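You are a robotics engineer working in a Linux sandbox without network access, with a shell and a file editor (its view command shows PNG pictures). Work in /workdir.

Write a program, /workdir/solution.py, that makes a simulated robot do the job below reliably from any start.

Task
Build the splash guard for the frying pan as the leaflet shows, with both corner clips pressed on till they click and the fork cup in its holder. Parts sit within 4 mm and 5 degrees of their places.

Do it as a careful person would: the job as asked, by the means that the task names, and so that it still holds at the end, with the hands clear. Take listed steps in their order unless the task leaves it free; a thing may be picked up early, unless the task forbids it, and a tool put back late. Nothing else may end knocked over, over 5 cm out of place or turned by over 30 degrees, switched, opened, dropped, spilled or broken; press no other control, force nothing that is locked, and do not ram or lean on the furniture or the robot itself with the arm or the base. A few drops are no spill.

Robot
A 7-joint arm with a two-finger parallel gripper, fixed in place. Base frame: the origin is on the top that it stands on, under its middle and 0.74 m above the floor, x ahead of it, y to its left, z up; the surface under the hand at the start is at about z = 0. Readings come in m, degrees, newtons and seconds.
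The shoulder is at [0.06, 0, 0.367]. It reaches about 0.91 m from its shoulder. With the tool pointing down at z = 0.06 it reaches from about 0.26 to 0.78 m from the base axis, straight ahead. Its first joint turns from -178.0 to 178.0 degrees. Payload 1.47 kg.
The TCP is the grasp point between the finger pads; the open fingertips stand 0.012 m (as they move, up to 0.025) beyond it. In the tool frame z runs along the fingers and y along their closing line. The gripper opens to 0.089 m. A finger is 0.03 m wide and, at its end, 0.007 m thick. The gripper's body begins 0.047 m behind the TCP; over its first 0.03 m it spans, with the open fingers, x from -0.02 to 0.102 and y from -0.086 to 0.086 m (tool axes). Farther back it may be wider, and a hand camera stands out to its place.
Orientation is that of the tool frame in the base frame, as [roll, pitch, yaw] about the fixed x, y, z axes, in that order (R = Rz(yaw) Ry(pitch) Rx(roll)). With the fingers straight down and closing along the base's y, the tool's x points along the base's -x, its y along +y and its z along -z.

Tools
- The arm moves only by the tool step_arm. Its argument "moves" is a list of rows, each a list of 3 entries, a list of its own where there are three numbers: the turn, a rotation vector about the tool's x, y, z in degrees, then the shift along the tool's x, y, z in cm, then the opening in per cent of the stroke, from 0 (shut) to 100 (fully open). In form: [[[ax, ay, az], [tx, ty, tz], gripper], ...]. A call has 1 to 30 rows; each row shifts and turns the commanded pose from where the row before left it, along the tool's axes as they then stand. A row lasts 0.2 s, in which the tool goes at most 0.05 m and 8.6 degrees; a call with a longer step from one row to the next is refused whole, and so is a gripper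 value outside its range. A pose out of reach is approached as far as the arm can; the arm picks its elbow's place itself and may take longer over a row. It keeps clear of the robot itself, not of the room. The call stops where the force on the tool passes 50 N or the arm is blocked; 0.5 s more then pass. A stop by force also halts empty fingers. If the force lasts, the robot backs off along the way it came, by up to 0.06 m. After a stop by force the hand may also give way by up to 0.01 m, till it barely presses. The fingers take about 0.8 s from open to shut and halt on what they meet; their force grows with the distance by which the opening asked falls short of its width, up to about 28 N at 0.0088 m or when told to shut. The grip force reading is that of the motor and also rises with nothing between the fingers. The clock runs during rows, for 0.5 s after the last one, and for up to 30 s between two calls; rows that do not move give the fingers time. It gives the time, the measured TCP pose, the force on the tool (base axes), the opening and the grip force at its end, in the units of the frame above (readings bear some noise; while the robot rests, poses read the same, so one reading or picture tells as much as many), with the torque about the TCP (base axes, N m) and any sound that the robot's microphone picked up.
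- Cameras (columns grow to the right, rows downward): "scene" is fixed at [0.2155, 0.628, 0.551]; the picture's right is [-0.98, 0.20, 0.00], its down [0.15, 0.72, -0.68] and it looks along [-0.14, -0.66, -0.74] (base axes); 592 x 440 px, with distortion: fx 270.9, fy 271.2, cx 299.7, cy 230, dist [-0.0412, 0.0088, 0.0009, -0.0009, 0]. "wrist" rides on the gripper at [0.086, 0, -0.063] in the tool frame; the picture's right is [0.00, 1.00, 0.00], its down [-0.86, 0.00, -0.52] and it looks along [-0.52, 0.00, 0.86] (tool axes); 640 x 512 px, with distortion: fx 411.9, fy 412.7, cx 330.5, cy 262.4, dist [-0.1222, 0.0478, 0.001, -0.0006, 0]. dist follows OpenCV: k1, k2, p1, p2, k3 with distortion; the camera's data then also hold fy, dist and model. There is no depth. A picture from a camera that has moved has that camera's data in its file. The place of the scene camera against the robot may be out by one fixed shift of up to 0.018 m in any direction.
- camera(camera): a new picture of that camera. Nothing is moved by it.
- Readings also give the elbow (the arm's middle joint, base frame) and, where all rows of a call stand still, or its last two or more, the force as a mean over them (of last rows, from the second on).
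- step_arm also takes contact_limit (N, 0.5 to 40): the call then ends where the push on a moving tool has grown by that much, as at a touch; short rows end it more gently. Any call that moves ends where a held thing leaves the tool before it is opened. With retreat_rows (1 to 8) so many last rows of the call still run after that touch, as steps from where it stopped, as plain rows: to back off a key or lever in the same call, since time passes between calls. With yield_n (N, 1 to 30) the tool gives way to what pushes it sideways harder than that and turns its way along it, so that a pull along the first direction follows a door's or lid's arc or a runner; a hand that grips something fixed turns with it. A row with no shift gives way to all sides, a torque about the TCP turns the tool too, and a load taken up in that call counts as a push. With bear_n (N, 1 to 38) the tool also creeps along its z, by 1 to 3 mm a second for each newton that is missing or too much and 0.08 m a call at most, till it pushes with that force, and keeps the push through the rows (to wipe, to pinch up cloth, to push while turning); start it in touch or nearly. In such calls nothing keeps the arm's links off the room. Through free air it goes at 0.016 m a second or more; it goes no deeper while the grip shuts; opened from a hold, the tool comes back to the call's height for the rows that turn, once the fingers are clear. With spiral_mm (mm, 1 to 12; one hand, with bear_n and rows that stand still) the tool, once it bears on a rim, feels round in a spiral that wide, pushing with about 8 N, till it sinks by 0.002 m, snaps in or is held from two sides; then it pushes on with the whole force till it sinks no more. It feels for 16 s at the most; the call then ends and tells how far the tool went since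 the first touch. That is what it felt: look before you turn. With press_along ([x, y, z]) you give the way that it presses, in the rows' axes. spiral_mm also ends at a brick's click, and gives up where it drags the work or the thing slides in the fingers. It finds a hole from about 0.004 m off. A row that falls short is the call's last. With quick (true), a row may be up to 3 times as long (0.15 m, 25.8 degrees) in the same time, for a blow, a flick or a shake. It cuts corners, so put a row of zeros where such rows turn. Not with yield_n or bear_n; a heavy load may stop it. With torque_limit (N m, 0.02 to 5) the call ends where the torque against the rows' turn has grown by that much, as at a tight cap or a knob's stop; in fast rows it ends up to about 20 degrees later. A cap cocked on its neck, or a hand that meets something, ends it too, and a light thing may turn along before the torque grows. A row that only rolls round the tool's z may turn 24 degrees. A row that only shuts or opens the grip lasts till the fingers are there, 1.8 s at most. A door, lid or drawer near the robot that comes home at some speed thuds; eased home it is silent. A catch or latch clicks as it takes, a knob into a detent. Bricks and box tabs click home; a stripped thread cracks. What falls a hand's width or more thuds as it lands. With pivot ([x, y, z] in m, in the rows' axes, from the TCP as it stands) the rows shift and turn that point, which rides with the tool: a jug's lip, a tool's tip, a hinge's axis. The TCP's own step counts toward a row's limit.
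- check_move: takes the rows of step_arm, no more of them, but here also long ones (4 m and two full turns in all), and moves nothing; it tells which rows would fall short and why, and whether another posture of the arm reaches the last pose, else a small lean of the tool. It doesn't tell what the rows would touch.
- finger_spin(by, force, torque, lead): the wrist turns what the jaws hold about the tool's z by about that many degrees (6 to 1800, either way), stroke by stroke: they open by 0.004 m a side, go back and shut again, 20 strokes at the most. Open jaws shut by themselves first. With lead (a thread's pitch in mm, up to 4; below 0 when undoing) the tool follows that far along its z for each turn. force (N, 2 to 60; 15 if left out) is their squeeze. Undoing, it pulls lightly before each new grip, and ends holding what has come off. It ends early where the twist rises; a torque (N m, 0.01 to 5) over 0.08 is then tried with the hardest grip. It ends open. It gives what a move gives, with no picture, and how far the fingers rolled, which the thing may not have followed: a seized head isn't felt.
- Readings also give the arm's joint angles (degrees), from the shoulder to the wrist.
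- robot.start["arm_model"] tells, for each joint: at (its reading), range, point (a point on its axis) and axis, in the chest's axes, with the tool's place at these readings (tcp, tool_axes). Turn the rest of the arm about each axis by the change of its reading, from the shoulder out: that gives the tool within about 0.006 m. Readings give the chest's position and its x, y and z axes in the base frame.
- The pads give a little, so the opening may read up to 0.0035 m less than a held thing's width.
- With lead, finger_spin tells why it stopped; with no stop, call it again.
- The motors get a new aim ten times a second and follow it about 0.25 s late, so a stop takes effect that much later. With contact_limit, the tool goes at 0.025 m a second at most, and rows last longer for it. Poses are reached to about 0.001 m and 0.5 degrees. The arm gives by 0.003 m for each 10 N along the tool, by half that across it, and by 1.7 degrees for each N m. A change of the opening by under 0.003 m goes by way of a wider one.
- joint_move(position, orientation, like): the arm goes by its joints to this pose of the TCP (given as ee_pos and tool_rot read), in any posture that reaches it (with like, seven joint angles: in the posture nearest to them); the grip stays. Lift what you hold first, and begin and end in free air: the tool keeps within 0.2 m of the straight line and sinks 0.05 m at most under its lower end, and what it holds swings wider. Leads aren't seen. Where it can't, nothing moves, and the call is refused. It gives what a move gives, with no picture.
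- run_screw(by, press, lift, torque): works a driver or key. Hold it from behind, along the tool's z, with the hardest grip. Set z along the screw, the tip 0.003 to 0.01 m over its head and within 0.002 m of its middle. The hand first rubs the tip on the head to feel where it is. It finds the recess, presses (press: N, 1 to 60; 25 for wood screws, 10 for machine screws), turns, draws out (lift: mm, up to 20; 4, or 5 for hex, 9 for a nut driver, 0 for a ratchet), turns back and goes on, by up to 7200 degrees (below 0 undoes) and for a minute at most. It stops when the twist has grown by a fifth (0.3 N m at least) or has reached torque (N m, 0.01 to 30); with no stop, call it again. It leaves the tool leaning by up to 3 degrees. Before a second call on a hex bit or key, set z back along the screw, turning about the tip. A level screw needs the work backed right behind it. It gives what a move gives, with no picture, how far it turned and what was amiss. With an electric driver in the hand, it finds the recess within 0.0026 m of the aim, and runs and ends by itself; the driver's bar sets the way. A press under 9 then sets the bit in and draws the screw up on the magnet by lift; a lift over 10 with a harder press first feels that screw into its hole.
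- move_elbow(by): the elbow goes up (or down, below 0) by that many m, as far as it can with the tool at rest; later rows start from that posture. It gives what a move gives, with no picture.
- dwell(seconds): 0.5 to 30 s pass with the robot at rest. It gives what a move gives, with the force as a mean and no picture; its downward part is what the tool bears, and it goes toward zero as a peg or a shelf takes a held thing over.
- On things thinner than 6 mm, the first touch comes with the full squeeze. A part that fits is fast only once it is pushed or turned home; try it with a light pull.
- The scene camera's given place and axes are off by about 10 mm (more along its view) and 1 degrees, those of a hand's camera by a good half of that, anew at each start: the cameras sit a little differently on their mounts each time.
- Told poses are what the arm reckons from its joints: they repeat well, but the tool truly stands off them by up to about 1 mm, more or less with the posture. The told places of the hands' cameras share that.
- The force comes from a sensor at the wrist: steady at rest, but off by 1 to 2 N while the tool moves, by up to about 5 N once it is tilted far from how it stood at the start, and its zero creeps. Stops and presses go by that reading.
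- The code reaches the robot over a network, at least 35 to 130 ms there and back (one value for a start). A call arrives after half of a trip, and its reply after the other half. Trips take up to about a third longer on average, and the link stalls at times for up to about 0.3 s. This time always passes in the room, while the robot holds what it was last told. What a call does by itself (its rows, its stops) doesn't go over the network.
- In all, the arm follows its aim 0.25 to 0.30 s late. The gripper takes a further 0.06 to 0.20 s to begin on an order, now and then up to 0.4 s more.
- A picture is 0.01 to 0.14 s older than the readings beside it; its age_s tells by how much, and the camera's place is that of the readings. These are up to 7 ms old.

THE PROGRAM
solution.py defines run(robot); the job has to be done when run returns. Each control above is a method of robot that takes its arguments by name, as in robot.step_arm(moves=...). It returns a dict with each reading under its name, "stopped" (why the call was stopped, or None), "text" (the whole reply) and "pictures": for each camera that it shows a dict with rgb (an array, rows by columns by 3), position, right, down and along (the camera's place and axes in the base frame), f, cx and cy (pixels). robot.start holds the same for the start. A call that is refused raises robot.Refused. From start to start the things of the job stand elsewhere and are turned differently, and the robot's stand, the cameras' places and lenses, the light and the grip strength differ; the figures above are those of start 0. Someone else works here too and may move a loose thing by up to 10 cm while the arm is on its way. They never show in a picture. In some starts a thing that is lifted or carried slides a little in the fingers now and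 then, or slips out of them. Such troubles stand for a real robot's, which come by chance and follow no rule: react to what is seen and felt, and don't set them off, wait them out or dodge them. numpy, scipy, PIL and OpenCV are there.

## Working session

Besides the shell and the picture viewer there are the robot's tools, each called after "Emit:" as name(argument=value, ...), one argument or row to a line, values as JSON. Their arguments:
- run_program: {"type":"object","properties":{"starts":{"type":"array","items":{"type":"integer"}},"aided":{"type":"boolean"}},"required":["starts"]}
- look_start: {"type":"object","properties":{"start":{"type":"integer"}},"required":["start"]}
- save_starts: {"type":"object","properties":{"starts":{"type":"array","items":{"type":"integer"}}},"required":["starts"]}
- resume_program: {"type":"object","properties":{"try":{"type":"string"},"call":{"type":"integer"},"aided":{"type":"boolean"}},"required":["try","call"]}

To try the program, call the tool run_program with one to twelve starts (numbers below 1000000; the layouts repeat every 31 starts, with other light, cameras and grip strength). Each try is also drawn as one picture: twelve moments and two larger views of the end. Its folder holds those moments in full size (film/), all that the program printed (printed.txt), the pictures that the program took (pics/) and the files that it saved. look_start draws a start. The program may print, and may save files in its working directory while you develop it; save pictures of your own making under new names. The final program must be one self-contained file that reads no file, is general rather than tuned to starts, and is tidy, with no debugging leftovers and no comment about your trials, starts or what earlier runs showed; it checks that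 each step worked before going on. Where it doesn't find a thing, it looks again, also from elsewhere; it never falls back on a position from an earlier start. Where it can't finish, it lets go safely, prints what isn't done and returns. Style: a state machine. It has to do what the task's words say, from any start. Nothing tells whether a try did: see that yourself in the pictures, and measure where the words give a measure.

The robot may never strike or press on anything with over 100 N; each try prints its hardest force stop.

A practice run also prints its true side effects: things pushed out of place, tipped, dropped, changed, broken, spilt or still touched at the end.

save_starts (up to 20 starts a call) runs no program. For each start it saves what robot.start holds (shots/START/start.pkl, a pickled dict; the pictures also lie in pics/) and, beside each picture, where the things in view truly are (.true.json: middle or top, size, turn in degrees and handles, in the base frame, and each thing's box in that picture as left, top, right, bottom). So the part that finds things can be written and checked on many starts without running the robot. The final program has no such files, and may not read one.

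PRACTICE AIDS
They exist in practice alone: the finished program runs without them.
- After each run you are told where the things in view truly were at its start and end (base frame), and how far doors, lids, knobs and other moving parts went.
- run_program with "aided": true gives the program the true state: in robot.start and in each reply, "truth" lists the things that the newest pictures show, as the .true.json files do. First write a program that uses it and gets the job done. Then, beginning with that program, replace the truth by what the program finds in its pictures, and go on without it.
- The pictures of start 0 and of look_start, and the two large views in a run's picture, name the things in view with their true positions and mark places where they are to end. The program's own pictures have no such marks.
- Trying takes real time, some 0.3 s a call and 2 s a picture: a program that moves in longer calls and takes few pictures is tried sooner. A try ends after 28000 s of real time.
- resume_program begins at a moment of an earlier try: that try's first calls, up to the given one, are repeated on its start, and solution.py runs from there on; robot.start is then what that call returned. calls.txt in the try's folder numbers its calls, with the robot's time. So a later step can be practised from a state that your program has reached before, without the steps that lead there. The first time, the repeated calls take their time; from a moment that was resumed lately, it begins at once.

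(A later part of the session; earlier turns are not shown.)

View /workdir/runs/018_start58/film.png

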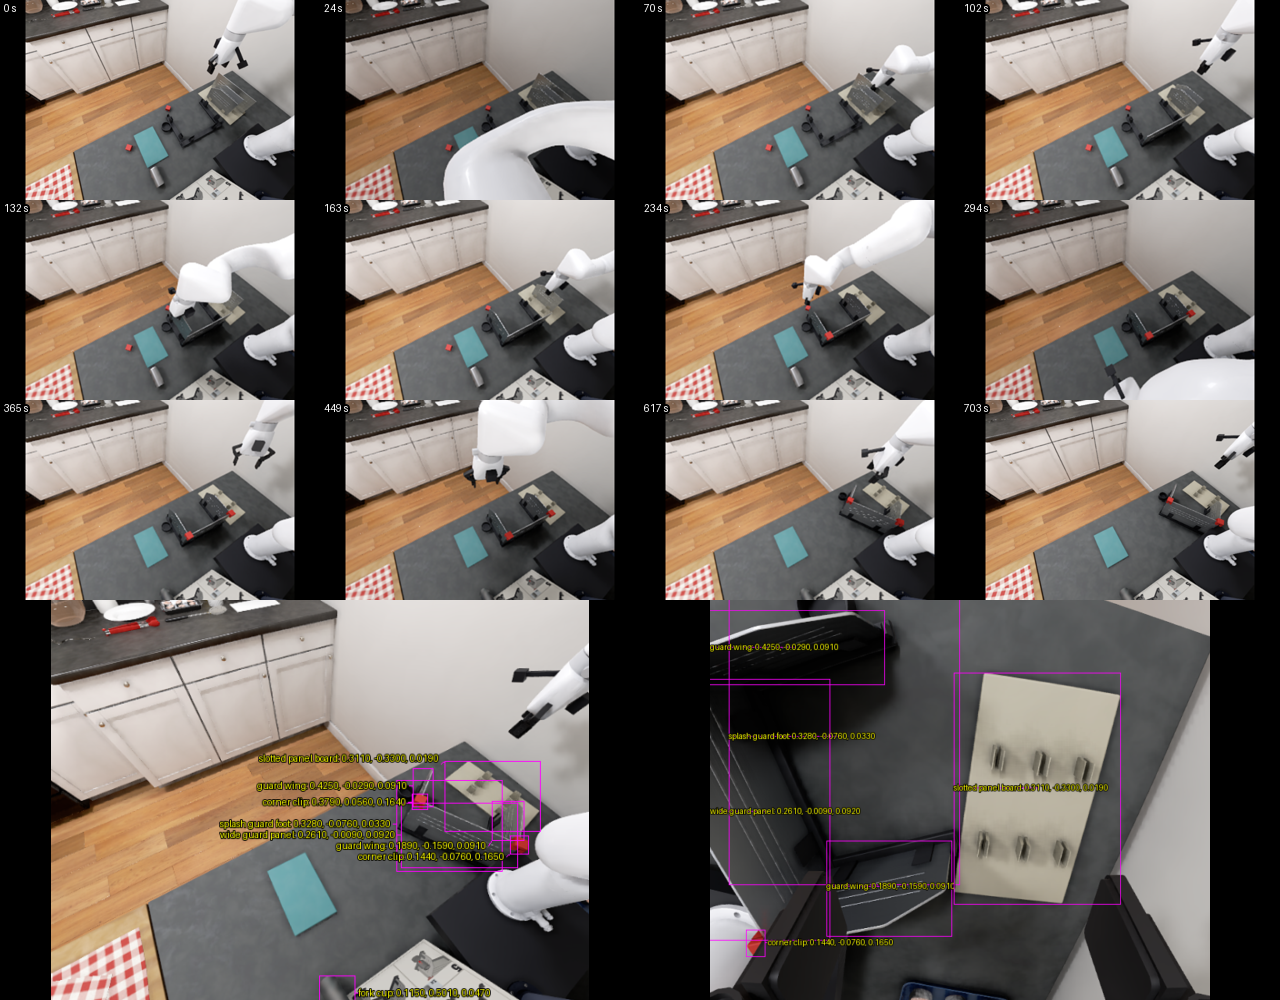

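```bash
cd /workdir && ls && wc -l src/*.py && cat mk.sh && cat src/a_geometry.py src/b_shapes.py
```

```text
dev
mk.sh
pics
runs
shots
solution.py
src
src_v14
start0
tab.py
tab.txt
   88 src/a_geometry.py
  150 src/b_shapes.py
  244 src/c_vision.py
  242 src/d_find.py
  256 src/e_arm.py
  170 src/f_plan.py
  390 src/g_machine.py
 1540 total
#!/bin/bash
cd /workdir
if [ "$1" = final ]; then cat src/[a-y]_*.py > solution.py; else cat src/[a-y]_*.py dev/harness.py > solution.py; fi
python3 -c "import solution" && rm -rf __pycache__ && wc -l solution.py
"""Builds the splash guard: wide panel, two wings, two corner clips, fork cup.

Things are found by fitting edge models of them to wrist-camera pictures, grasps are
chosen with a model of the arm and of what stands round it, and a state machine runs the
leaflet's steps, checking each one before the next.  Units: m, degrees, newtons.
"""
import itertools
from collections import Counter, namedtuple
from functools import lru_cache, partial

import cv2
import numpy as np
from scipy.spatial import ConvexHull
from scipy.spatial.transform import Rotation

UP = np.array([0.0, 0.0, 1.0])


# ------------------------------------------------------------------------------ geometry

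def turn(x=0.0, y=0.0, z=0.0):
    """The rotation matrix of a rotation vector in degrees."""
    return cv2.Rodrigues(np.radians([float(x), float(y), float(z)]))[0]


def turn_of(matrix):
    """The rotation vector of a rotation matrix, in degrees."""
    return Rotation.from_matrix(matrix).as_rotvec(degrees=True)


def wrap(angle, period=360.0):
    return (angle + period / 2) % period - period / 2


def length(vector):
    return np.linalg.norm(vector, axis=-1)


def bearing(vector):
    return np.degrees(np.arctan2(vector[1], vector[0]))


def angle_between(a, b):
    return np.degrees(np.arccos(np.clip(a @ b / length(a) / length(b), -1, 1)))


class Pose:
    """A place p and axes R; a * b is b given in a's frame, a(points) carries points out of it."""

    def __init__(self, p=(0, 0, 0), R=None):
        self.p = np.array(p, float)
        self.R = np.eye(3) if R is None else R

    def __mul__(self, other):
        return Pose(self.p + self.R @ other.p, self.R @ other.R)

    def __call__(self, points):
        return np.asarray(points) @ self.R.T + self.p

    def local(self, points):
        return (np.asarray(points) - self.p) @ self.R

    def inverse(self):
        return Pose(-self.p @ self.R, self.R.T)

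    def shifted(self, by):
        return Pose(self.p + by, self.R)

    def at_height(self, z):
        return Pose([self.p[0], self.p[1], z], self.R)

    @property
    def yaw(self):
        return bearing(self.R[:, 0])

    @property
    def tilt(self):
        return angle_between(self.R[:, 2], UP)


def level(x, y, z, yaw):
    return Pose([x, y, z], turn(z=yaw))


def pointing_down(heading, pitch=0.0):
    """Tool axes with the fingers down and the camera facing along heading; a positive
    pitch lifts the camera and turns it towards the ground."""
    return turn(z=heading) @ np.diag([-1.0, 1.0, -1.0]) @ turn(y=pitch)


# -------------------------------------------------------------------------------- shapes

def box(x, y, z):
    return np.array(list(itertools.product(x, y, z)), float)


def prism(profile, half_width):
    """The corners of an (x, z) profile drawn out along y."""
    return np.array([[x, y, z] for x, z in profile for y in (-half_width, half_width)])


def circle(radius, z, count=48):
    """Points on a level circle, and its direction at each."""
    a = np.linspace(0, 2 * np.pi, count, endpoint=False)
    return (np.c_[radius * np.cos(a), radius * np.sin(a), np.full(count, z)],
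            np.c_[-np.sin(a), np.cos(a), np.zeros(count)])


def drum(radius, low, high):
    return np.vstack([circle(radius, z, 24)[0] for z in (low, high)])


class Shape:
    """A thing made of convex pieces: points along its edges, and what it hides."""

    def __init__(self, pieces, spacing, smooth=(), rims=()):
        self.corners = np.vstack([*pieces, *smooth])
        self.hulls = [np.unique(ConvexHull(piece).equations.round(7), axis=0)
                      for piece in [*pieces, *smooth]]
        edges = [edge for piece in pieces for edge in self._edges(piece, spacing)] + list(rims)
        self.points, self.directions = (np.vstack(part) for part in zip(*edges))

    @staticmethod
    def _edges(piece, spacing):
        hull = ConvexHull(piece)
        for i, k in itertools.product(range(len(hull.simplices)), range(3)):
            j = hull.neighbors[i, k]
            a, b = piece[np.delete(hull.simplices[i], k)]
            count = int(length(b - a) / spacing)
            if j > i and count > 1 and hull.equations[i, :3] @ hull.equations[j, :3] < 0.999:
                along = (np.arange(count)[:, None] + 0.5) / count
                yield a + along * (b - a), np.tile((b - a) / length(b - a), (count, 1))

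    def edges(self, eye):
        return self.points, self.directions

    @property
    def balls(self):
        """Its edge points as balls (x, y, z, radius), for finding what it would touch."""
        return np.c_[self.points, np.zeros(len(self.points))][::2]

    def distance(self, points):
        """About how far each point is outside the shape; if far, outside the box round it."""
        low, high = self.corners.min(0), self.corners.max(0)
        rough = length(points - np.clip(points, low, high))
        near, gaps = rough < 0.08, []
        for hull in self.hulls if near.any() else ():
            beyond, upright = hull[:, :3] @ points[near].T + hull[:, 3:], np.abs(hull[:, 2]) < 0.01
            aside, over = beyond[upright].max(0, initial=-1), beyond[~upright].max(0)
            gaps.append(np.hypot(np.maximum(aside, 0), np.maximum(over, 0))
                        + np.minimum(np.maximum(aside, over), 0))
        rough[near] = np.min(gaps, 0, initial=1.0)
        return rough

    def hides(self, points, eye):
        hidden = np.zeros(len(points), bool)
        for hull in self.hulls:
            inside = -(points @ hull[:, :3].T + hull[:, 3] + 3e-4)
            towards = (eye - points) @ hull[:, :3].T + 1e-12
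            crossing = inside / towards
            enters = np.where(towards < 0, crossing, 0).max(1)
            hidden |= np.where(towards > 0, crossing, 1).min(1) > np.maximum(enters, 0)
        return hidden


class CupShape(Shape):
    """An open tube, whose side outline depends on where it is seen from."""

    def __init__(self):
        half = CUP_HEIGHT / 2
        rims = [circle(CUP_RADIUS, half), circle(CUP_RADIUS - 0.003, half),
                circle(CUP_RADIUS - ROUNDING, ROUNDING - half)]
        super().__init__([], 0, [drum(CUP_RADIUS, ROUNDING - half, half)], rims)

    def edges(self, eye):
        aside = np.degrees(np.arccos(CUP_RADIUS / max(length(eye[:2]), CUP_RADIUS)))
        side = np.c_[np.full(24, CUP_RADIUS), np.zeros(24), np.linspace(-0.038, 0.038, 24)]
        sides = [side @ turn(z=bearing(eye) + sign * aside).T for sign in (-1, 1)]
        return np.vstack([self.points, *sides]), np.vstack([self.directions, np.tile(UP, (48, 1))])


# The foot's frame: origin on the table under the middle of the wide panel's slot, x along
# the arms towards the open end, y towards the cup holder.  Loose parts have theirs in the
# middle; a wing's x points to its cut corner.
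PANEL_HEIGHT, WIDE_LENGTH, WING_LENGTH = 0.150, 0.290, 0.188
CLIP_WIDTH, CLIP_HEIGHT = 0.030, 0.024
CUP_RADIUS, CUP_HEIGHT = 0.024, 0.085
ROUNDING = 0.0006       # how far inside a sharp edge a rounded one shows
ARM_Y, JAW_TOP, RING_TOP = 0.135, 0.0655, 0.032
RING = np.array([0.1354, 0.1791, 0.0])
RACK_PITCH, BOARD_TOP = 0.055, 0.008


def foot_shape():
    jaw = [(0.0019, 0.016), (0.006, 0.016), (0.006, JAW_TOP), (0.005, JAW_TOP), (0.0019, 0.06)]
    stop = prism([(0, 0.016), (0.0054, 0.016), (0.0054, 0.0454), (0.004, 0.0454), (0, 0.0358)],
                 0.006)
    pieces = [box((-0.0134, 0.0134), (-0.1526, 0.1526), (0, 0.0157))]
    for side in (-1, 1):
        y = side * ARM_Y
        pieces += [box((0.0134, 0.1982), (y - 0.0133, y + 0.0133), (0, 0.015)),
                   stop + [0.1914, y, 0], (stop[:, [1, 0, 2]] + [0, 0.1464, 0]) * [1, side, 1]]
        for face in (-1, 1):
            pieces.append(prism(jaw, 0.0139) * [face, 1, 1] + [0, side * 0.085, 0])
            pieces += [prism(jaw, 0.0118)[:, [1, 0, 2]] * [1, face, 1] + [x, y, 0]
                       for x in (0.0401, 0.1552)]
    rims = [(points + RING, along) for points, along in
            (circle(0.0292, RING_TOP), circle(0.0262, RING_TOP))]
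    return Shape(pieces, 0.004, [drum(0.0292, 0, RING_TOP) + RING], rims)


def panel_shape(span, cut=(0.0, 0.0)):
    x, z = span / 2, PANEL_HEIGHT / 2
    profile = {(-x, z), (x - cut[0], z), (x, z - cut[1]), (x, -z), (-x, -z)}
    return Shape([prism(sorted(profile), 0.0015)], 0.004)


def clip_shape():
    w, h = CLIP_WIDTH / 2, CLIP_HEIGHT / 2
    leg = np.vstack([box((0.002, w), (0.002, w), (-0.007, 0.002)),
                     box((0.005, w), (0.005, w), (-h,))])
    legs = [leg * [x, y, 1] for x in (-1, 1) for y in (-1, 1)]
    cap = box(*[(ROUNDING - w, w - ROUNDING)] * 2, (0.002 + ROUNDING, h - ROUNDING))
    return Shape([cap, *legs], 0.002)


def board_shape(x, y, *extras):
    return Shape([box((-x / 2, x / 2), (-y / 2, y / 2), (0, BOARD_TOP))], 0.005, extras)


FOOT, CLIP, CUP = foot_shape(), clip_shape(), CupShape()
WIDE, WING = panel_shape(WIDE_LENGTH), panel_shape(WING_LENGTH, (0.060, 0.040))
PANELS = WIDE, WING
RACK = board_shape(0.310, 0.170, box((-0.07, 0.07), (-0.061, 0.061), (BOARD_TOP, 0.038)))
MAT = board_shape(0.200, 0.130)
LEAFLET = Shape([prism([(0, 0), (-0.192, 0.265), (-0.192, 0)], 0.21)], 0.008)

Thing = namedtuple("Thing", "shape pose")
```

```bash
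cd /workdir && cat src/c_vision.py src/d_find.py
```

```text
# -------------------------------------------------------------------------------- vision

CAMERA = Pose([0.0861, 0, -0.0635], Rotation.from_matrix(
    np.array([[0, 1, 0], [-0.8563, 0, -0.5165], [-0.5165, 0, 0.8563]]).T).as_matrix())
AREA = np.array([[-0.12, -0.42], [0.66, 0.93]])     # the part of the counter that is searched
CELL = 0.003


def tip_reach(width):
    """How far the fingertips stand beyond the TCP at this opening."""
    return 0.0247 - 0.0127 * (max(width - 0.012, 0) / 0.0767) ** 2.3


class View:
    """One wrist picture, with the camera's told pose and the correction of its mount."""

    def __init__(self, picture, told, mount, width):
        self.told, self.eye = told, told * mount
        self.focal = np.array([picture["f"], picture["fy"]])
        self.centre = np.array([picture["cx"], picture["cy"]])
        self.dist = np.array(picture["dist"], float)
        self.colour = np.log(cv2.GaussianBlur(picture["rgb"].astype(np.float32), (0, 0), 0.7) + 15)
        self.grey = self.colour.mean(2)
        self.red = self.colour[..., 0] - self.colour[..., 1]
        self.slopes = np.dstack([cv2.Sobel(layer, -1, *order) / 8
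                                 for layer in (self.grey, 0.5 * self.red)
                                 for order in ((1, 0), (0, 1))])
        self.faint = max(0.012, 2.5 * float(np.median(np.abs(self.slopes[..., :2]))))
        self.open = self._clear_of_fingers(width)
        self.maps = {}

    @property
    def tool(self):
        return self.told * CAMERA.inverse()

    def _clear_of_fingers(self, width):
        mask = np.zeros(self.grey.shape, np.uint8)
        mask[4:-4, 4:-4] = 1
        y, tip = width / 2, tip_reach(width)
        for side in (-1, 1):
            for piece in (box((-0.016, 0.018), (y - 0.001, y + 0.013), (-0.03, tip + 0.001)),
                          box((-0.016, 0.020), (y - 0.005, y + 0.030), (-0.045, tip - 0.037))):
                pixels = self.project(self.tool(piece * [1, side, 1]))
                cv2.fillConvexPoly(mask, cv2.convexHull(pixels.astype(np.int32)), 0)
        return mask

    def project(self, points):
        q = self.eye.local(points)
        xy = q[..., :2] / np.maximum(q[..., 2:], 1e-3)
        x, y = xy[..., 0], xy[..., 1]
        r2 = np.minimum(x * x + y * y, 3.0)
        k1, k2, p1, p2, k3 = self.dist
        gain = 1 + r2 * (k1 + r2 * (k2 + r2 * k3))
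        bent = np.stack([x * gain + 2 * p1 * x * y + p2 * (r2 + 2 * x * x),
                         y * gain + p1 * (r2 + 2 * y * y) + 2 * p2 * x * y], -1)
        return np.clip(bent * self.focal + self.centre, -2000, 2000)

    def shows(self, point):
        return self.sample(self.open, self.project(point[None]))[0, 0] > 0

    def point_at(self, pixel, z):
        """Where the ray through a pixel meets the plane at height z."""
        xy = cv2.undistortPoints(((pixel - self.centre) / self.focal)[None], np.eye(3), self.dist)
        ray = self.eye.R @ [*xy.ravel(), 1]
        return self.eye.p + ray * (z - self.eye.p[2]) / min(ray[2], -1e-3)

    @staticmethod
    def sample(layer, pixels):
        pixels = pixels.astype(np.float32).reshape(-1, pixels.shape[-2], 2)
        return cv2.remap(layer, pixels, None, cv2.INTER_LINEAR)

    def from_above(self, layer, z, cell):
        """A layer of the picture laid on the plane at height z, and where that is seen."""
        x, y = (np.arange(low + CELL / 2, high, CELL) for low, high in AREA.T)
        pixels = self.project(np.stack(np.meshgrid(x, y, [z], indexing="ij"), -1)[:, :, 0])
        scale = round(CELL / cell)
        pixels = cv2.resize(pixels.astype(np.float32), None, fx=scale, fy=scale)
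        return self.sample(layer, pixels), self.sample(self.open, pixels)

    def edge_map(self, z):
        """Edges on the plane at height z as complex numbers of twice their direction."""
        if z not in self.maps:
            grey, seen = self.from_above(self.grey, z, CELL / 3)
            slope = (cv2.Sobel(grey, -1, 0, 1) + 1j * cv2.Sobel(grey, -1, 1, 0)) / 8
            field = -slope ** 2 / (np.abs(slope) ** 2 + (2 * self.faint) ** 2) * seen
            layers = cv2.GaussianBlur(np.dstack([field.real, field.imag, seen]), (0, 0), 2.5)
            self.maps[z] = layers[1::3, 1::3].astype(np.float32)
        return self.maps[z]

    def outline(self, shape, pose, others=()):
        """The shape's edge points that this picture shows: in its frame, as pixels, normals."""
        eye = pose.local(self.eye.p)
        points, directions = shape.edges(eye)
        pixels = self.project(pose(points))
        along = self.project(pose(points + 1e-3 * directions)) - pixels
        scale = self.focal[0] * 1e-3 / length(points - eye)
        keep = (self.sample(self.open, pixels)[0] > 0) & (length(along) > 0.3 * scale)
        keep[keep] = ~shape.hides(points[keep], eye)
        for other, place in others:
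            keep[keep] = ~other.hides(place.local(pose(points[keep])), place.local(self.eye.p))
        normals = along[keep, ::-1] * [-1, 1] / length(along[keep])[:, None]
        return points[keep], pixels[keep], normals

    def nearest_edges(self, pixels, normals, radius):
        """For each pixel: how far along its normal a like-turned edge lies, and if any does."""
        steps = np.arange(-radius - 0.5, radius + 0.6, 0.5)
        n, t = normals[:, None], normals[:, None, ::-1] * [-1, 1]
        slopes = sum(self.sample(self.slopes, pixels[:, None] + steps[:, None] * n + k * t)
                     for k in (-1.5, 0, 1.5)).reshape(len(pixels), len(steps), 2, 2) / 3
        across, along = (np.abs((slopes * d[:, :, None]).sum(-1)).max(-1) for d in (n, t))
        before, here, after = across[:, :-2], across[:, 1:-1], across[:, 2:]
        peak = (here >= before) & (here > after) & (here > self.faint + 1.5 * along[:, 1:-1])
        merit = peak * np.sqrt(np.minimum(here, 0.2)) * np.exp(-1.4 * (steps[1:-1] / radius) ** 2)
        best = np.arange(len(pixels)), merit.argmax(1)
        bend = np.minimum(before[best] - 2 * here[best] + after[best], -1e-9)
        shift = np.clip(0.25 * (before[best] - after[best]) / bend, -0.5, 0.5)
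        return steps[1:-1][best[1]] + shift, peak[best]

    def matches(self, shape, pose, radius, others=()):
        """Edge points of the shape with the pixel and normal of the edge found for each."""
        points, pixels, normals = self.outline(shape, pose, others)
        if len(points) < 8:
            return points[:0], pixels[:0], normals[:0], 0
        offset, found = self.nearest_edges(pixels, normals, radius)
        pixels = pixels + offset[:, None] * normals
        return points[found], pixels[found], normals[found], len(points)


def support(shape, pose, views, others=(), radius=1.5):
    """The share of the shape's visible edges that the pictures bear out."""
    found, shown = np.sum([(len(match[0]), match[3]) for match in
                           (view.matches(shape, pose, radius, others) for view in views)], axis=0)
    return found / max(shown, 25)


def robust_step(misses, count, scale, offset, spread):
    """One Gauss-Newton step on pixel misses, with the prior offset ~ N(0, spread)."""
    miss = misses(np.zeros(count))
    slope = np.stack([misses(0.01 * unit * spread) - miss for unit in np.eye(count)], 1) / 0.01
    step = np.zeros(count)
    for _ in range(5):
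        weight = 0.15 / (1 + ((miss + slope @ step) / scale) ** 2)
        step = -np.linalg.solve(slope.T @ (slope * weight[:, None]) + np.eye(count),
                                slope.T @ (weight * miss) + offset / spread)
    return step * spread


def nudged(pose, change):
    return Pose(pose.p + change[:3], turn(*change[3:]) @ pose.R)


FLAT = np.array([0.02, 0.02, 1e-6, 1e-3, 1e-3, 10])     # how far a fit may move: m, degrees
FREE = np.array([0.02, 0.02, 0.005, 8, 8, 10])
STANDING = np.array([0.01, 0.003, 0.001, 2, 0.3, 1])


def fit(shape, guess, views, spread, others=(), radii=(8, 5, 3, 2), axes=np.eye(3)):
    """The pose near guess at which the shape lies on the pictures' edges.  spread tells how
    far it may shift along and turn about each of the axes."""
    both = np.kron(np.eye(2), axes)
    offset = np.zeros(6)
    for radius in radii:
        found = [view.matches(shape, nudged(guess, both @ offset), radius, others)[:3]
                 for view in views]

        def misses(step):
            pose = nudged(guess, both @ (offset + step))
            return np.concatenate([((view.project(pose(points)) - pixels) * normals).sum(1)
                                   for view, (points, pixels, normals) in zip(views, found)])

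        offset = offset + robust_step(misses, 6, radius / 3, offset, np.asarray(spread))
    return nudged(guess, both @ offset)


def best_fit(shape, guesses, views, spread, others=(), allowed=None, **options):
    """The best-supported of the fits that begin at the guesses, with its support."""
    poses = [fit(shape, guess, views, spread, others, **options) for guess in guesses]
    return max(((pose, support(shape, pose, views, others)) for pose in filter(allowed, poses)),
               key=lambda pair: pair[1], default=(None, 0.0))


def calibrate(foot, views):
    """The camera's mount and the foot's pose that agree with pictures from several sides."""
    spread = np.array([0.02, 0.02, 1e-4, 1e-3, 1e-3, 5] + [0.005] * 3 + [0.6] * 3)
    offset = np.zeros(12)

    def apply(change):
        mount = nudged(Pose(), change[6:])
        for view in views:
            view.eye = view.told * mount
        return nudged(foot, change[:6]), mount

    for radius in (16, 14, 12, 10, 8, 6, 4, 3, 2, 2):
        pose = apply(offset)[0]
        found = [view.matches(FOOT, pose, radius)[:3] for view in views]

        def misses(step):
            pose = apply(offset + step)[0]
            return np.concatenate([((view.project(pose(points)) - pixels) * normals).sum(1)
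                                   for view, (points, pixels, normals) in zip(views, found)])

        offset += robust_step(misses, 12, radius / 3, offset, spread)
    for view in views:
        view.maps.clear()
    return apply(offset)


def level_edges(shape, heights, where=lambda points: True):
    """The shape's level edges at these heights, as a template for sweep."""
    flat = (np.abs(shape.directions[:, 2]) < 0.1) & where(shape.points)
    chosen = [flat & (np.abs(shape.points[:, 2] - z) < 0.001) for z in heights]
    return [(z, shape.points[pick], shape.directions[pick]) for z, pick in zip(heights, chosen)]


def sweep(template, views, yaws, count, within=None):
    """The likeliest (x, y, yaw) of a template of level edges anywhere on the counter."""
    middle = np.vstack([points for _, points, _ in template]).mean(0) * [1, 1, 0]
    half = int(max(length((points - middle)[:, :2]).max() for _, points, _ in template) / CELL) + 2
    maps = [sum(view.edge_map(z) for view in views) for z, _, _ in template]
    maps = [layers[..., :2] / (layers[..., 2:] + 0.5) for layers in maps]
    best, best_yaw = (np.zeros(maps[0].shape[:2], np.float32) for _ in range(2))
    for yaw in yaws:
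        R, score = turn(z=yaw), 0
        for (_, points, directions), field in zip(template, maps):
            i, j = (np.round((points - middle) @ R.T / CELL).astype(int) + half).T[:2]
            twice = 2 * np.radians(bearing((directions @ R.T).T))
            for part, values in enumerate((np.cos(twice), np.sin(twice))):
                kernel = np.zeros((2 * half + 1,) * 2, np.float32)
                np.add.at(kernel, (i, j), values)
                score = score + cv2.filter2D(field[..., part], -1, kernel,
                                             borderType=cv2.BORDER_CONSTANT)
        best_yaw[score > best] = yaw
        best = np.maximum(best, score)
    peaks = np.argwhere((best == cv2.dilate(best, np.ones((5, 5)))) & (best > 0))
    places = []
    for i, j in peaks[np.argsort(-best[tuple(peaks.T)])]:
        place = level(*(AREA[0] + CELL * np.array([i + 0.5, j + 0.5])), 0, best_yaw[i, j])
        if within is None or within(place.p):
            places.append(place * Pose(-middle))
        if len(places) == count:
            break
    return places


# ------------------------------------------------------------------------ finding things
# Each finder takes pictures and the things known so far, and gives a new Thing or None.

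SURE = 0.62             # the support at which a fit is believed
LYING = turn(y=90)


def believed(shape, pose, share, least=SURE):
    return Thing(shape, pose) if share >= least else None


def lies(pose):
    return 45 < pose.tilt < 135


def plausible(shape, views, known, pose):
    """Whether the thing would stand clear of the known things, and not be hidden by them."""
    shown, bare = (sum(len(view.outline(shape, pose, others)[0]) for view in views)
                   for others in (known, ()))
    return shown > 0.35 * bare and all(
        min(other.distance(place.local(pose(shape.points))).min(),
            shape.distance(pose.local(place(other.points))).min()) > -0.006
        for other, place in known)


def find_foot(views, known):
    guesses = sweep(level_edges(FOOT, (0.0155, RING_TOP, JAW_TOP)), views, range(0, 360, 3), 4)
    return believed(FOOT, *best_fit(FOOT, guesses, views, [0.02, 0.02, 0.005, 0.6, 0.6, 10], known))


def find_board(shape, views, known):
    """Of the fits that are believed, the one that the most edges bear out."""
    guesses = sweep(level_edges(shape, (BOARD_TOP,)), views, range(0, 180, 3), 6)
    poses = [fit(shape, guess, views, FLAT, known) for guess in guesses]
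    boards = [Thing(shape, pose) for pose in poses if plausible(shape, views, known, pose)
              and support(shape, pose, views, known) >= 0.55]
    return max(boards, default=None, key=lambda board: sum(
        len(view.matches(*board, 1.5, known)[0]) for view in views))


def find_leaflet(views, known):
    guesses = sweep(level_edges(LEAFLET, (0.0,), lambda points: points[:, 0] > -0.001), views,
                    range(-45, 46, 2), 8, lambda p: p[0] < 0.25 and p[1] > 0.25)
    return believed(LEAFLET, *best_fit(LEAFLET, guesses, views, FLAT, known), 0.4)


def ground(point, known):
    """The height of what a thing at this point rests on: a board or the counter."""
    return max([BOARD_TOP for shape, pose in known if shape in (RACK, MAT)
                and shape.distance(pose.local([[*point[:2], 0.004]]))[0] < 0], default=0.0)


def resting(shape, R, point, known):
    """The shape turned by R, resting at point."""
    return Pose(point, R).at_height(ground(point, known) - (shape.corners @ R[2]).min())


def settled(thing, views, known):
    """The thing fitted flat on its support, unless the pictures show that it leans."""
    shape, pose = thing
    axes = np.vstack([pose.R.T, -pose.R.T])
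    top = axes[axes[:, 2].argmax()]
    R = turn(*np.degrees(np.cross(top, UP))) @ pose.R
    flat = fit(shape, resting(shape, R, pose.p, known), views, FLAT, known, (5, 3, 2))
    better = support(shape, pose, views, known) - support(shape, flat, views, known)
    return thing if better > 0.15 else Thing(shape, flat)


def likeliest(shape, guesses, views, known, count):
    """The count guesses whose edges lie nearest to edges of the pictures."""
    return sorted(guesses, key=lambda pose: -support(shape, pose, views, known, 2.5))[:count]


def find_panel(views, known):
    """The clearest panel that stands in a slot of the rack and is not yet known."""
    best = None, 0.0, None
    for rack in (pose for shape, pose in known if shape is RACK):
        views = sorted(views, key=lambda view: length(view.eye.p - rack.p))[:3]
        for y in (-RACK_PITCH, 0, RACK_PITCH):
            slot = rack * Pose([0, y, BOARD_TOP])
            ends = slot(box((-0.13, 0.13), (0,), (PANEL_HEIGHT / 2,)))
            taken = any(shape in PANELS and abs(slot.local(pose.p)[1]) < 0.02
                        and length(slot.p - pose.p) < 0.15 for shape, pose in known)
            if taken or not all(any(view.shows(end) for view in views) for end in ends):
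                continue
            for shape, yaws in ((WIDE, (0,)), (WING, (0, 180))):
                guesses = [slot * Pose([x, 0, 0], turn(x=lean)) * level(0, 0, PANEL_HEIGHT / 2, yaw)
                           for x in np.arange(-0.03, 0.031, 0.006) for lean in (-2, 0, 2)
                           for yaw in yaws]
                guesses = likeliest(shape, guesses, views, known, 3)
                fitted = best_fit(shape, guesses, views, STANDING, known, axes=rack.R)
                best = max(best, (*fitted, shape), key=lambda option: option[1])
    return believed(best[2], *best[:2], 0.5)


def red_spots(view, known):
    """Where red patches of about a clip's size lie, other than on the known things."""
    _, _, stats, centres = cv2.connectedComponentsWithStats(np.uint8(view.red > 0.55) & view.open)
    for area, pixel in zip(stats[1:, cv2.CC_STAT_AREA], centres[1:]):
        point = view.point_at(pixel, 0.016)
        point = view.point_at(pixel, 0.016 + ground(point, known))
        size = area / (CLIP_WIDTH * view.focal[0] / view.eye.local(point)[2]) ** 2
        if (0.4 < size < 2.6 and ((AREA[0] < point[:2]) & (point[:2] < AREA[1])).all()
                and not any(shape.hides(pose.local([point]), pose.local(view.eye.p))[0]
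                            for shape, pose in known if shape in (CLIP, LEAFLET))):
            yield point


def find_clip(views, known):
    for view in reversed(views):
        for point in red_spots(view, known):
            showing = [other for other in views if any(
                length(spot - point) < 0.015 for spot in red_spots(other, known))]
            options = []
            for R, period, bonus in ((np.eye(3), 90, 0.05), (LYING, 360, 0), (turn(y=180), 90, 0)):
                guesses = [resting(CLIP, turn(z=yaw) @ R, point, known)
                           for yaw in range(0, period, 15)]
                guesses = [fit(CLIP, guess, [view], FLAT, known, (6, 3)) for guess in guesses]
                pose, share = best_fit(CLIP, likeliest(CLIP, guesses, showing, known, 2),
                                       showing, FREE, known, radii=(4, 3, 2))
                options.append((share + bonus, pose))
            share, pose = max(options, key=lambda option: option[0])
            if share >= 0.58 and support(CLIP, pose, views, known) >= 0.45:
                return settled(Thing(CLIP, pose), showing, known)
    return None


def mouth_first(cup, views, others):
    """The cup, turned so that its z points out of the open end: the one whose inside is
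    uneven and darker than its rim.  The closed end is one even mirror."""
    def hollowness(end):
        rim = end(circle(CUP_RADIUS, CUP_HEIGHT / 2, 8)[0])
        scores = []
        for view in views:
            hidden = any(shape.hides(pose.local(rim), pose.local(view.eye.p)).any()
                         for shape, pose in others)
            aslant = angle_between(view.eye.p - rim.mean(0), end.R[:, 2])
            if aslant < 73 and not hidden and all(map(view.shows, rim)):
                pose = fit(CUP, end, [view], FLAT / 4, others, (5, 3, 2))
                rings = [pose(circle(radius, CUP_HEIGHT / 2, 24)[0])
                         for radius in (0.0222, 0.017, 0.014, 0.01, 0.005)]
                shades = view.sample(view.grey, view.project(np.array(rings)))
                darkest, dark, light = np.percentile(shades[1:], (10, 25, 90))
                scores.append(np.median(shades[0]) - dark + (light - darkest) / 2)
        return np.mean(scores) if scores else 0.8 if lies(end) else 0.3

    return cup and Thing(CUP, max(cup.pose, cup.pose * Pose(R=turn(x=180)), key=hollowness))


def find_cup(views, known):
    def vacant(point):
        return all(shape.distance(pose.local([[*point[:2], 0.02]]))[0] > 0.015
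                   for shape, pose in known if shape not in (RACK, MAT))

    rims = sweep([(0.089, *circle(CUP_RADIUS - 0.0015, 0))], views, [0], 4, vacant)
    guesses = [resting(CUP, np.eye(3), rim.p, known) for rim in rims]
    allowed = partial(plausible, CUP, views, known)
    pose, share = best_fit(CUP, guesses, views, FREE, known, allowed)
    if share < 0.7:
        outline = level_edges(Shape([box((-0.0425, 0.0425), (-0.02, 0.02), (0, 0.03))], 0.004),
                              (0.03,))
        guesses = [resting(CUP, place.R @ LYING, place.p, known)
                   for place in sweep(outline, views, range(0, 180, 8), 6, vacant)]
        pose, share = max((pose, share), best_fit(CUP, guesses, views, FREE, known, allowed),
                          key=lambda option: option[1])
    cup = believed(CUP, pose, share, 0.55)
    return cup and mouth_first(settled(cup, views, known), views, known)


FINDERS = {FOOT: find_foot, RACK: partial(find_board, RACK), MAT: partial(find_board, MAT),
           LEAFLET: find_leaflet, WIDE: find_panel, WING: find_panel, CUP: find_cup,
           CLIP: find_clip}


def gone(thing, view, others):
    """Whether the picture shows that the thing is no longer where it was."""
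    shape, pose = thing
    shown = len(view.outline(shape, pose, others)[0])
    if shown < max(0.7 * len(view.outline(shape, pose)[0]), 50) or not view.shows(pose.p):
        return False
    millimetre = max(0.001 * view.focal[0] / length(view.eye.p - pose.p), 1.0)      # in pixels
    fitted = fit(shape, pose, [view], FLAT / 4, others, np.array([7, 4, 2.5, 1.5]) * millimetre)
    return max(support(shape, pose, [view], others, 2.5),
               support(shape, fitted, [view], others, 1 + millimetre / 2)) < 0.4


def face_on(panel, view, others):
    """The panel fitted to a picture of its face, which tells where it stands along its slot."""
    shape, pose = panel
    guesses = [pose * Pose([x, y, 0])
               for x in np.arange(-0.012, 0.013, 0.004) for y in (0, -0.003, 0.003)]
    guesses = likeliest(shape, guesses, [view], others, 4)
    spread = STANDING * [1, 1, 0.3, 1, 1, 1]
    return believed(shape, *best_fit(shape, guesses, [view], spread, others, axes=pose.R), 0.55)


def from_over(thing, view, others):
    """The loose part fitted to a close picture from over it; None if it is not there."""
    shape, pose = thing
    if shape in PANELS:
        guesses = [pose * Pose([0, y, 0]) for y in (0, -0.002, 0.002)]
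        spread, radii = [1e-5, 0.002, 1e-5, 0.3, 1e-3, 0.5], (8, 5, 3, 2)
        return believed(shape, *best_fit(shape, guesses, [view], spread, others, radii=radii,
                                         axes=pose.R), 0.5)
    guesses = [pose.shifted([x, y, 0]) for x, y in
               ((0, 0), (0.004, 0), (-0.004, 0), (0, 0.004), (0, -0.004))]
    leans = 5 < pose.tilt % 90 < 85
    spread = FLAT + ([0, 0, 0.003, 1, 1, 0] if leans else [0, 0, 0.001, 0, 0, 0])
    fitted = best_fit(shape, guesses, [view], spread, others, radii=(12, 6, 3, 2))
    return believed(shape, *fitted, 0.5)


def in_hand(held, view):
    """The held part as the picture shows it to lie in the fingers, in the tool frame."""
    shape, tool = held.shape, view.tool
    guesses = [(tool * held.pose).shifted(-UP * drop) for drop in (0, 0.003, 0.006, 0.009)]
    (slid, share), (turned, turned_share) = (
        best_fit(shape, guesses, [view], [0.004, 0.001, 0.006, 0.3, pitch, 0.3],
                 radii=(16, 8, 4, 2), axes=tool.R) for pitch in (0.3, 8))
    if turned_share > share + 0.12:
        slid, share = turned, turned_share
    return Thing(shape, tool.inverse() * slid) if share > 0.5 else held


def near_place(shape, place, views, others):
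    """The part where it stands at or on its place, seated or not; None if it is not there."""
    if shape in PANELS:
        half = shape.corners[:, 0].max()
        offsets = [Pose([x, 0, half * np.radians(abs(tilt))], turn(y=tilt))
                   for tilt in (-9, -6, -3, 3, 6, 9) for x in (-0.008, 0, 0.008)]
        spread = STANDING * [1, 1, 3, 1, 6, 1]
    else:
        offsets = [Pose([0, 0, z]) for z in (0.008, 0.014, 0.022)]
        spread = FREE * [0.2, 0.2, 1, 0.3, 0.3, 0.3]
    home = best_fit(shape, [place * Pose([0, y, 0]) for y in (0, -0.002, 0.002)], views,
                    [0.002, 0.002, 0.001, 0.5, 0.3, 0.5], others, axes=place.R)
    guesses = likeliest(shape, [place * offset for offset in offsets], views, others, 3)
    astray = best_fit(shape, guesses, views, spread, others, axes=place.R)
    part = believed(shape, *astray, max(home[1] + 0.15, 0.68)) or believed(shape, *home, 0.55)
    return mouth_first(part, views, others) if shape is CUP else part
```

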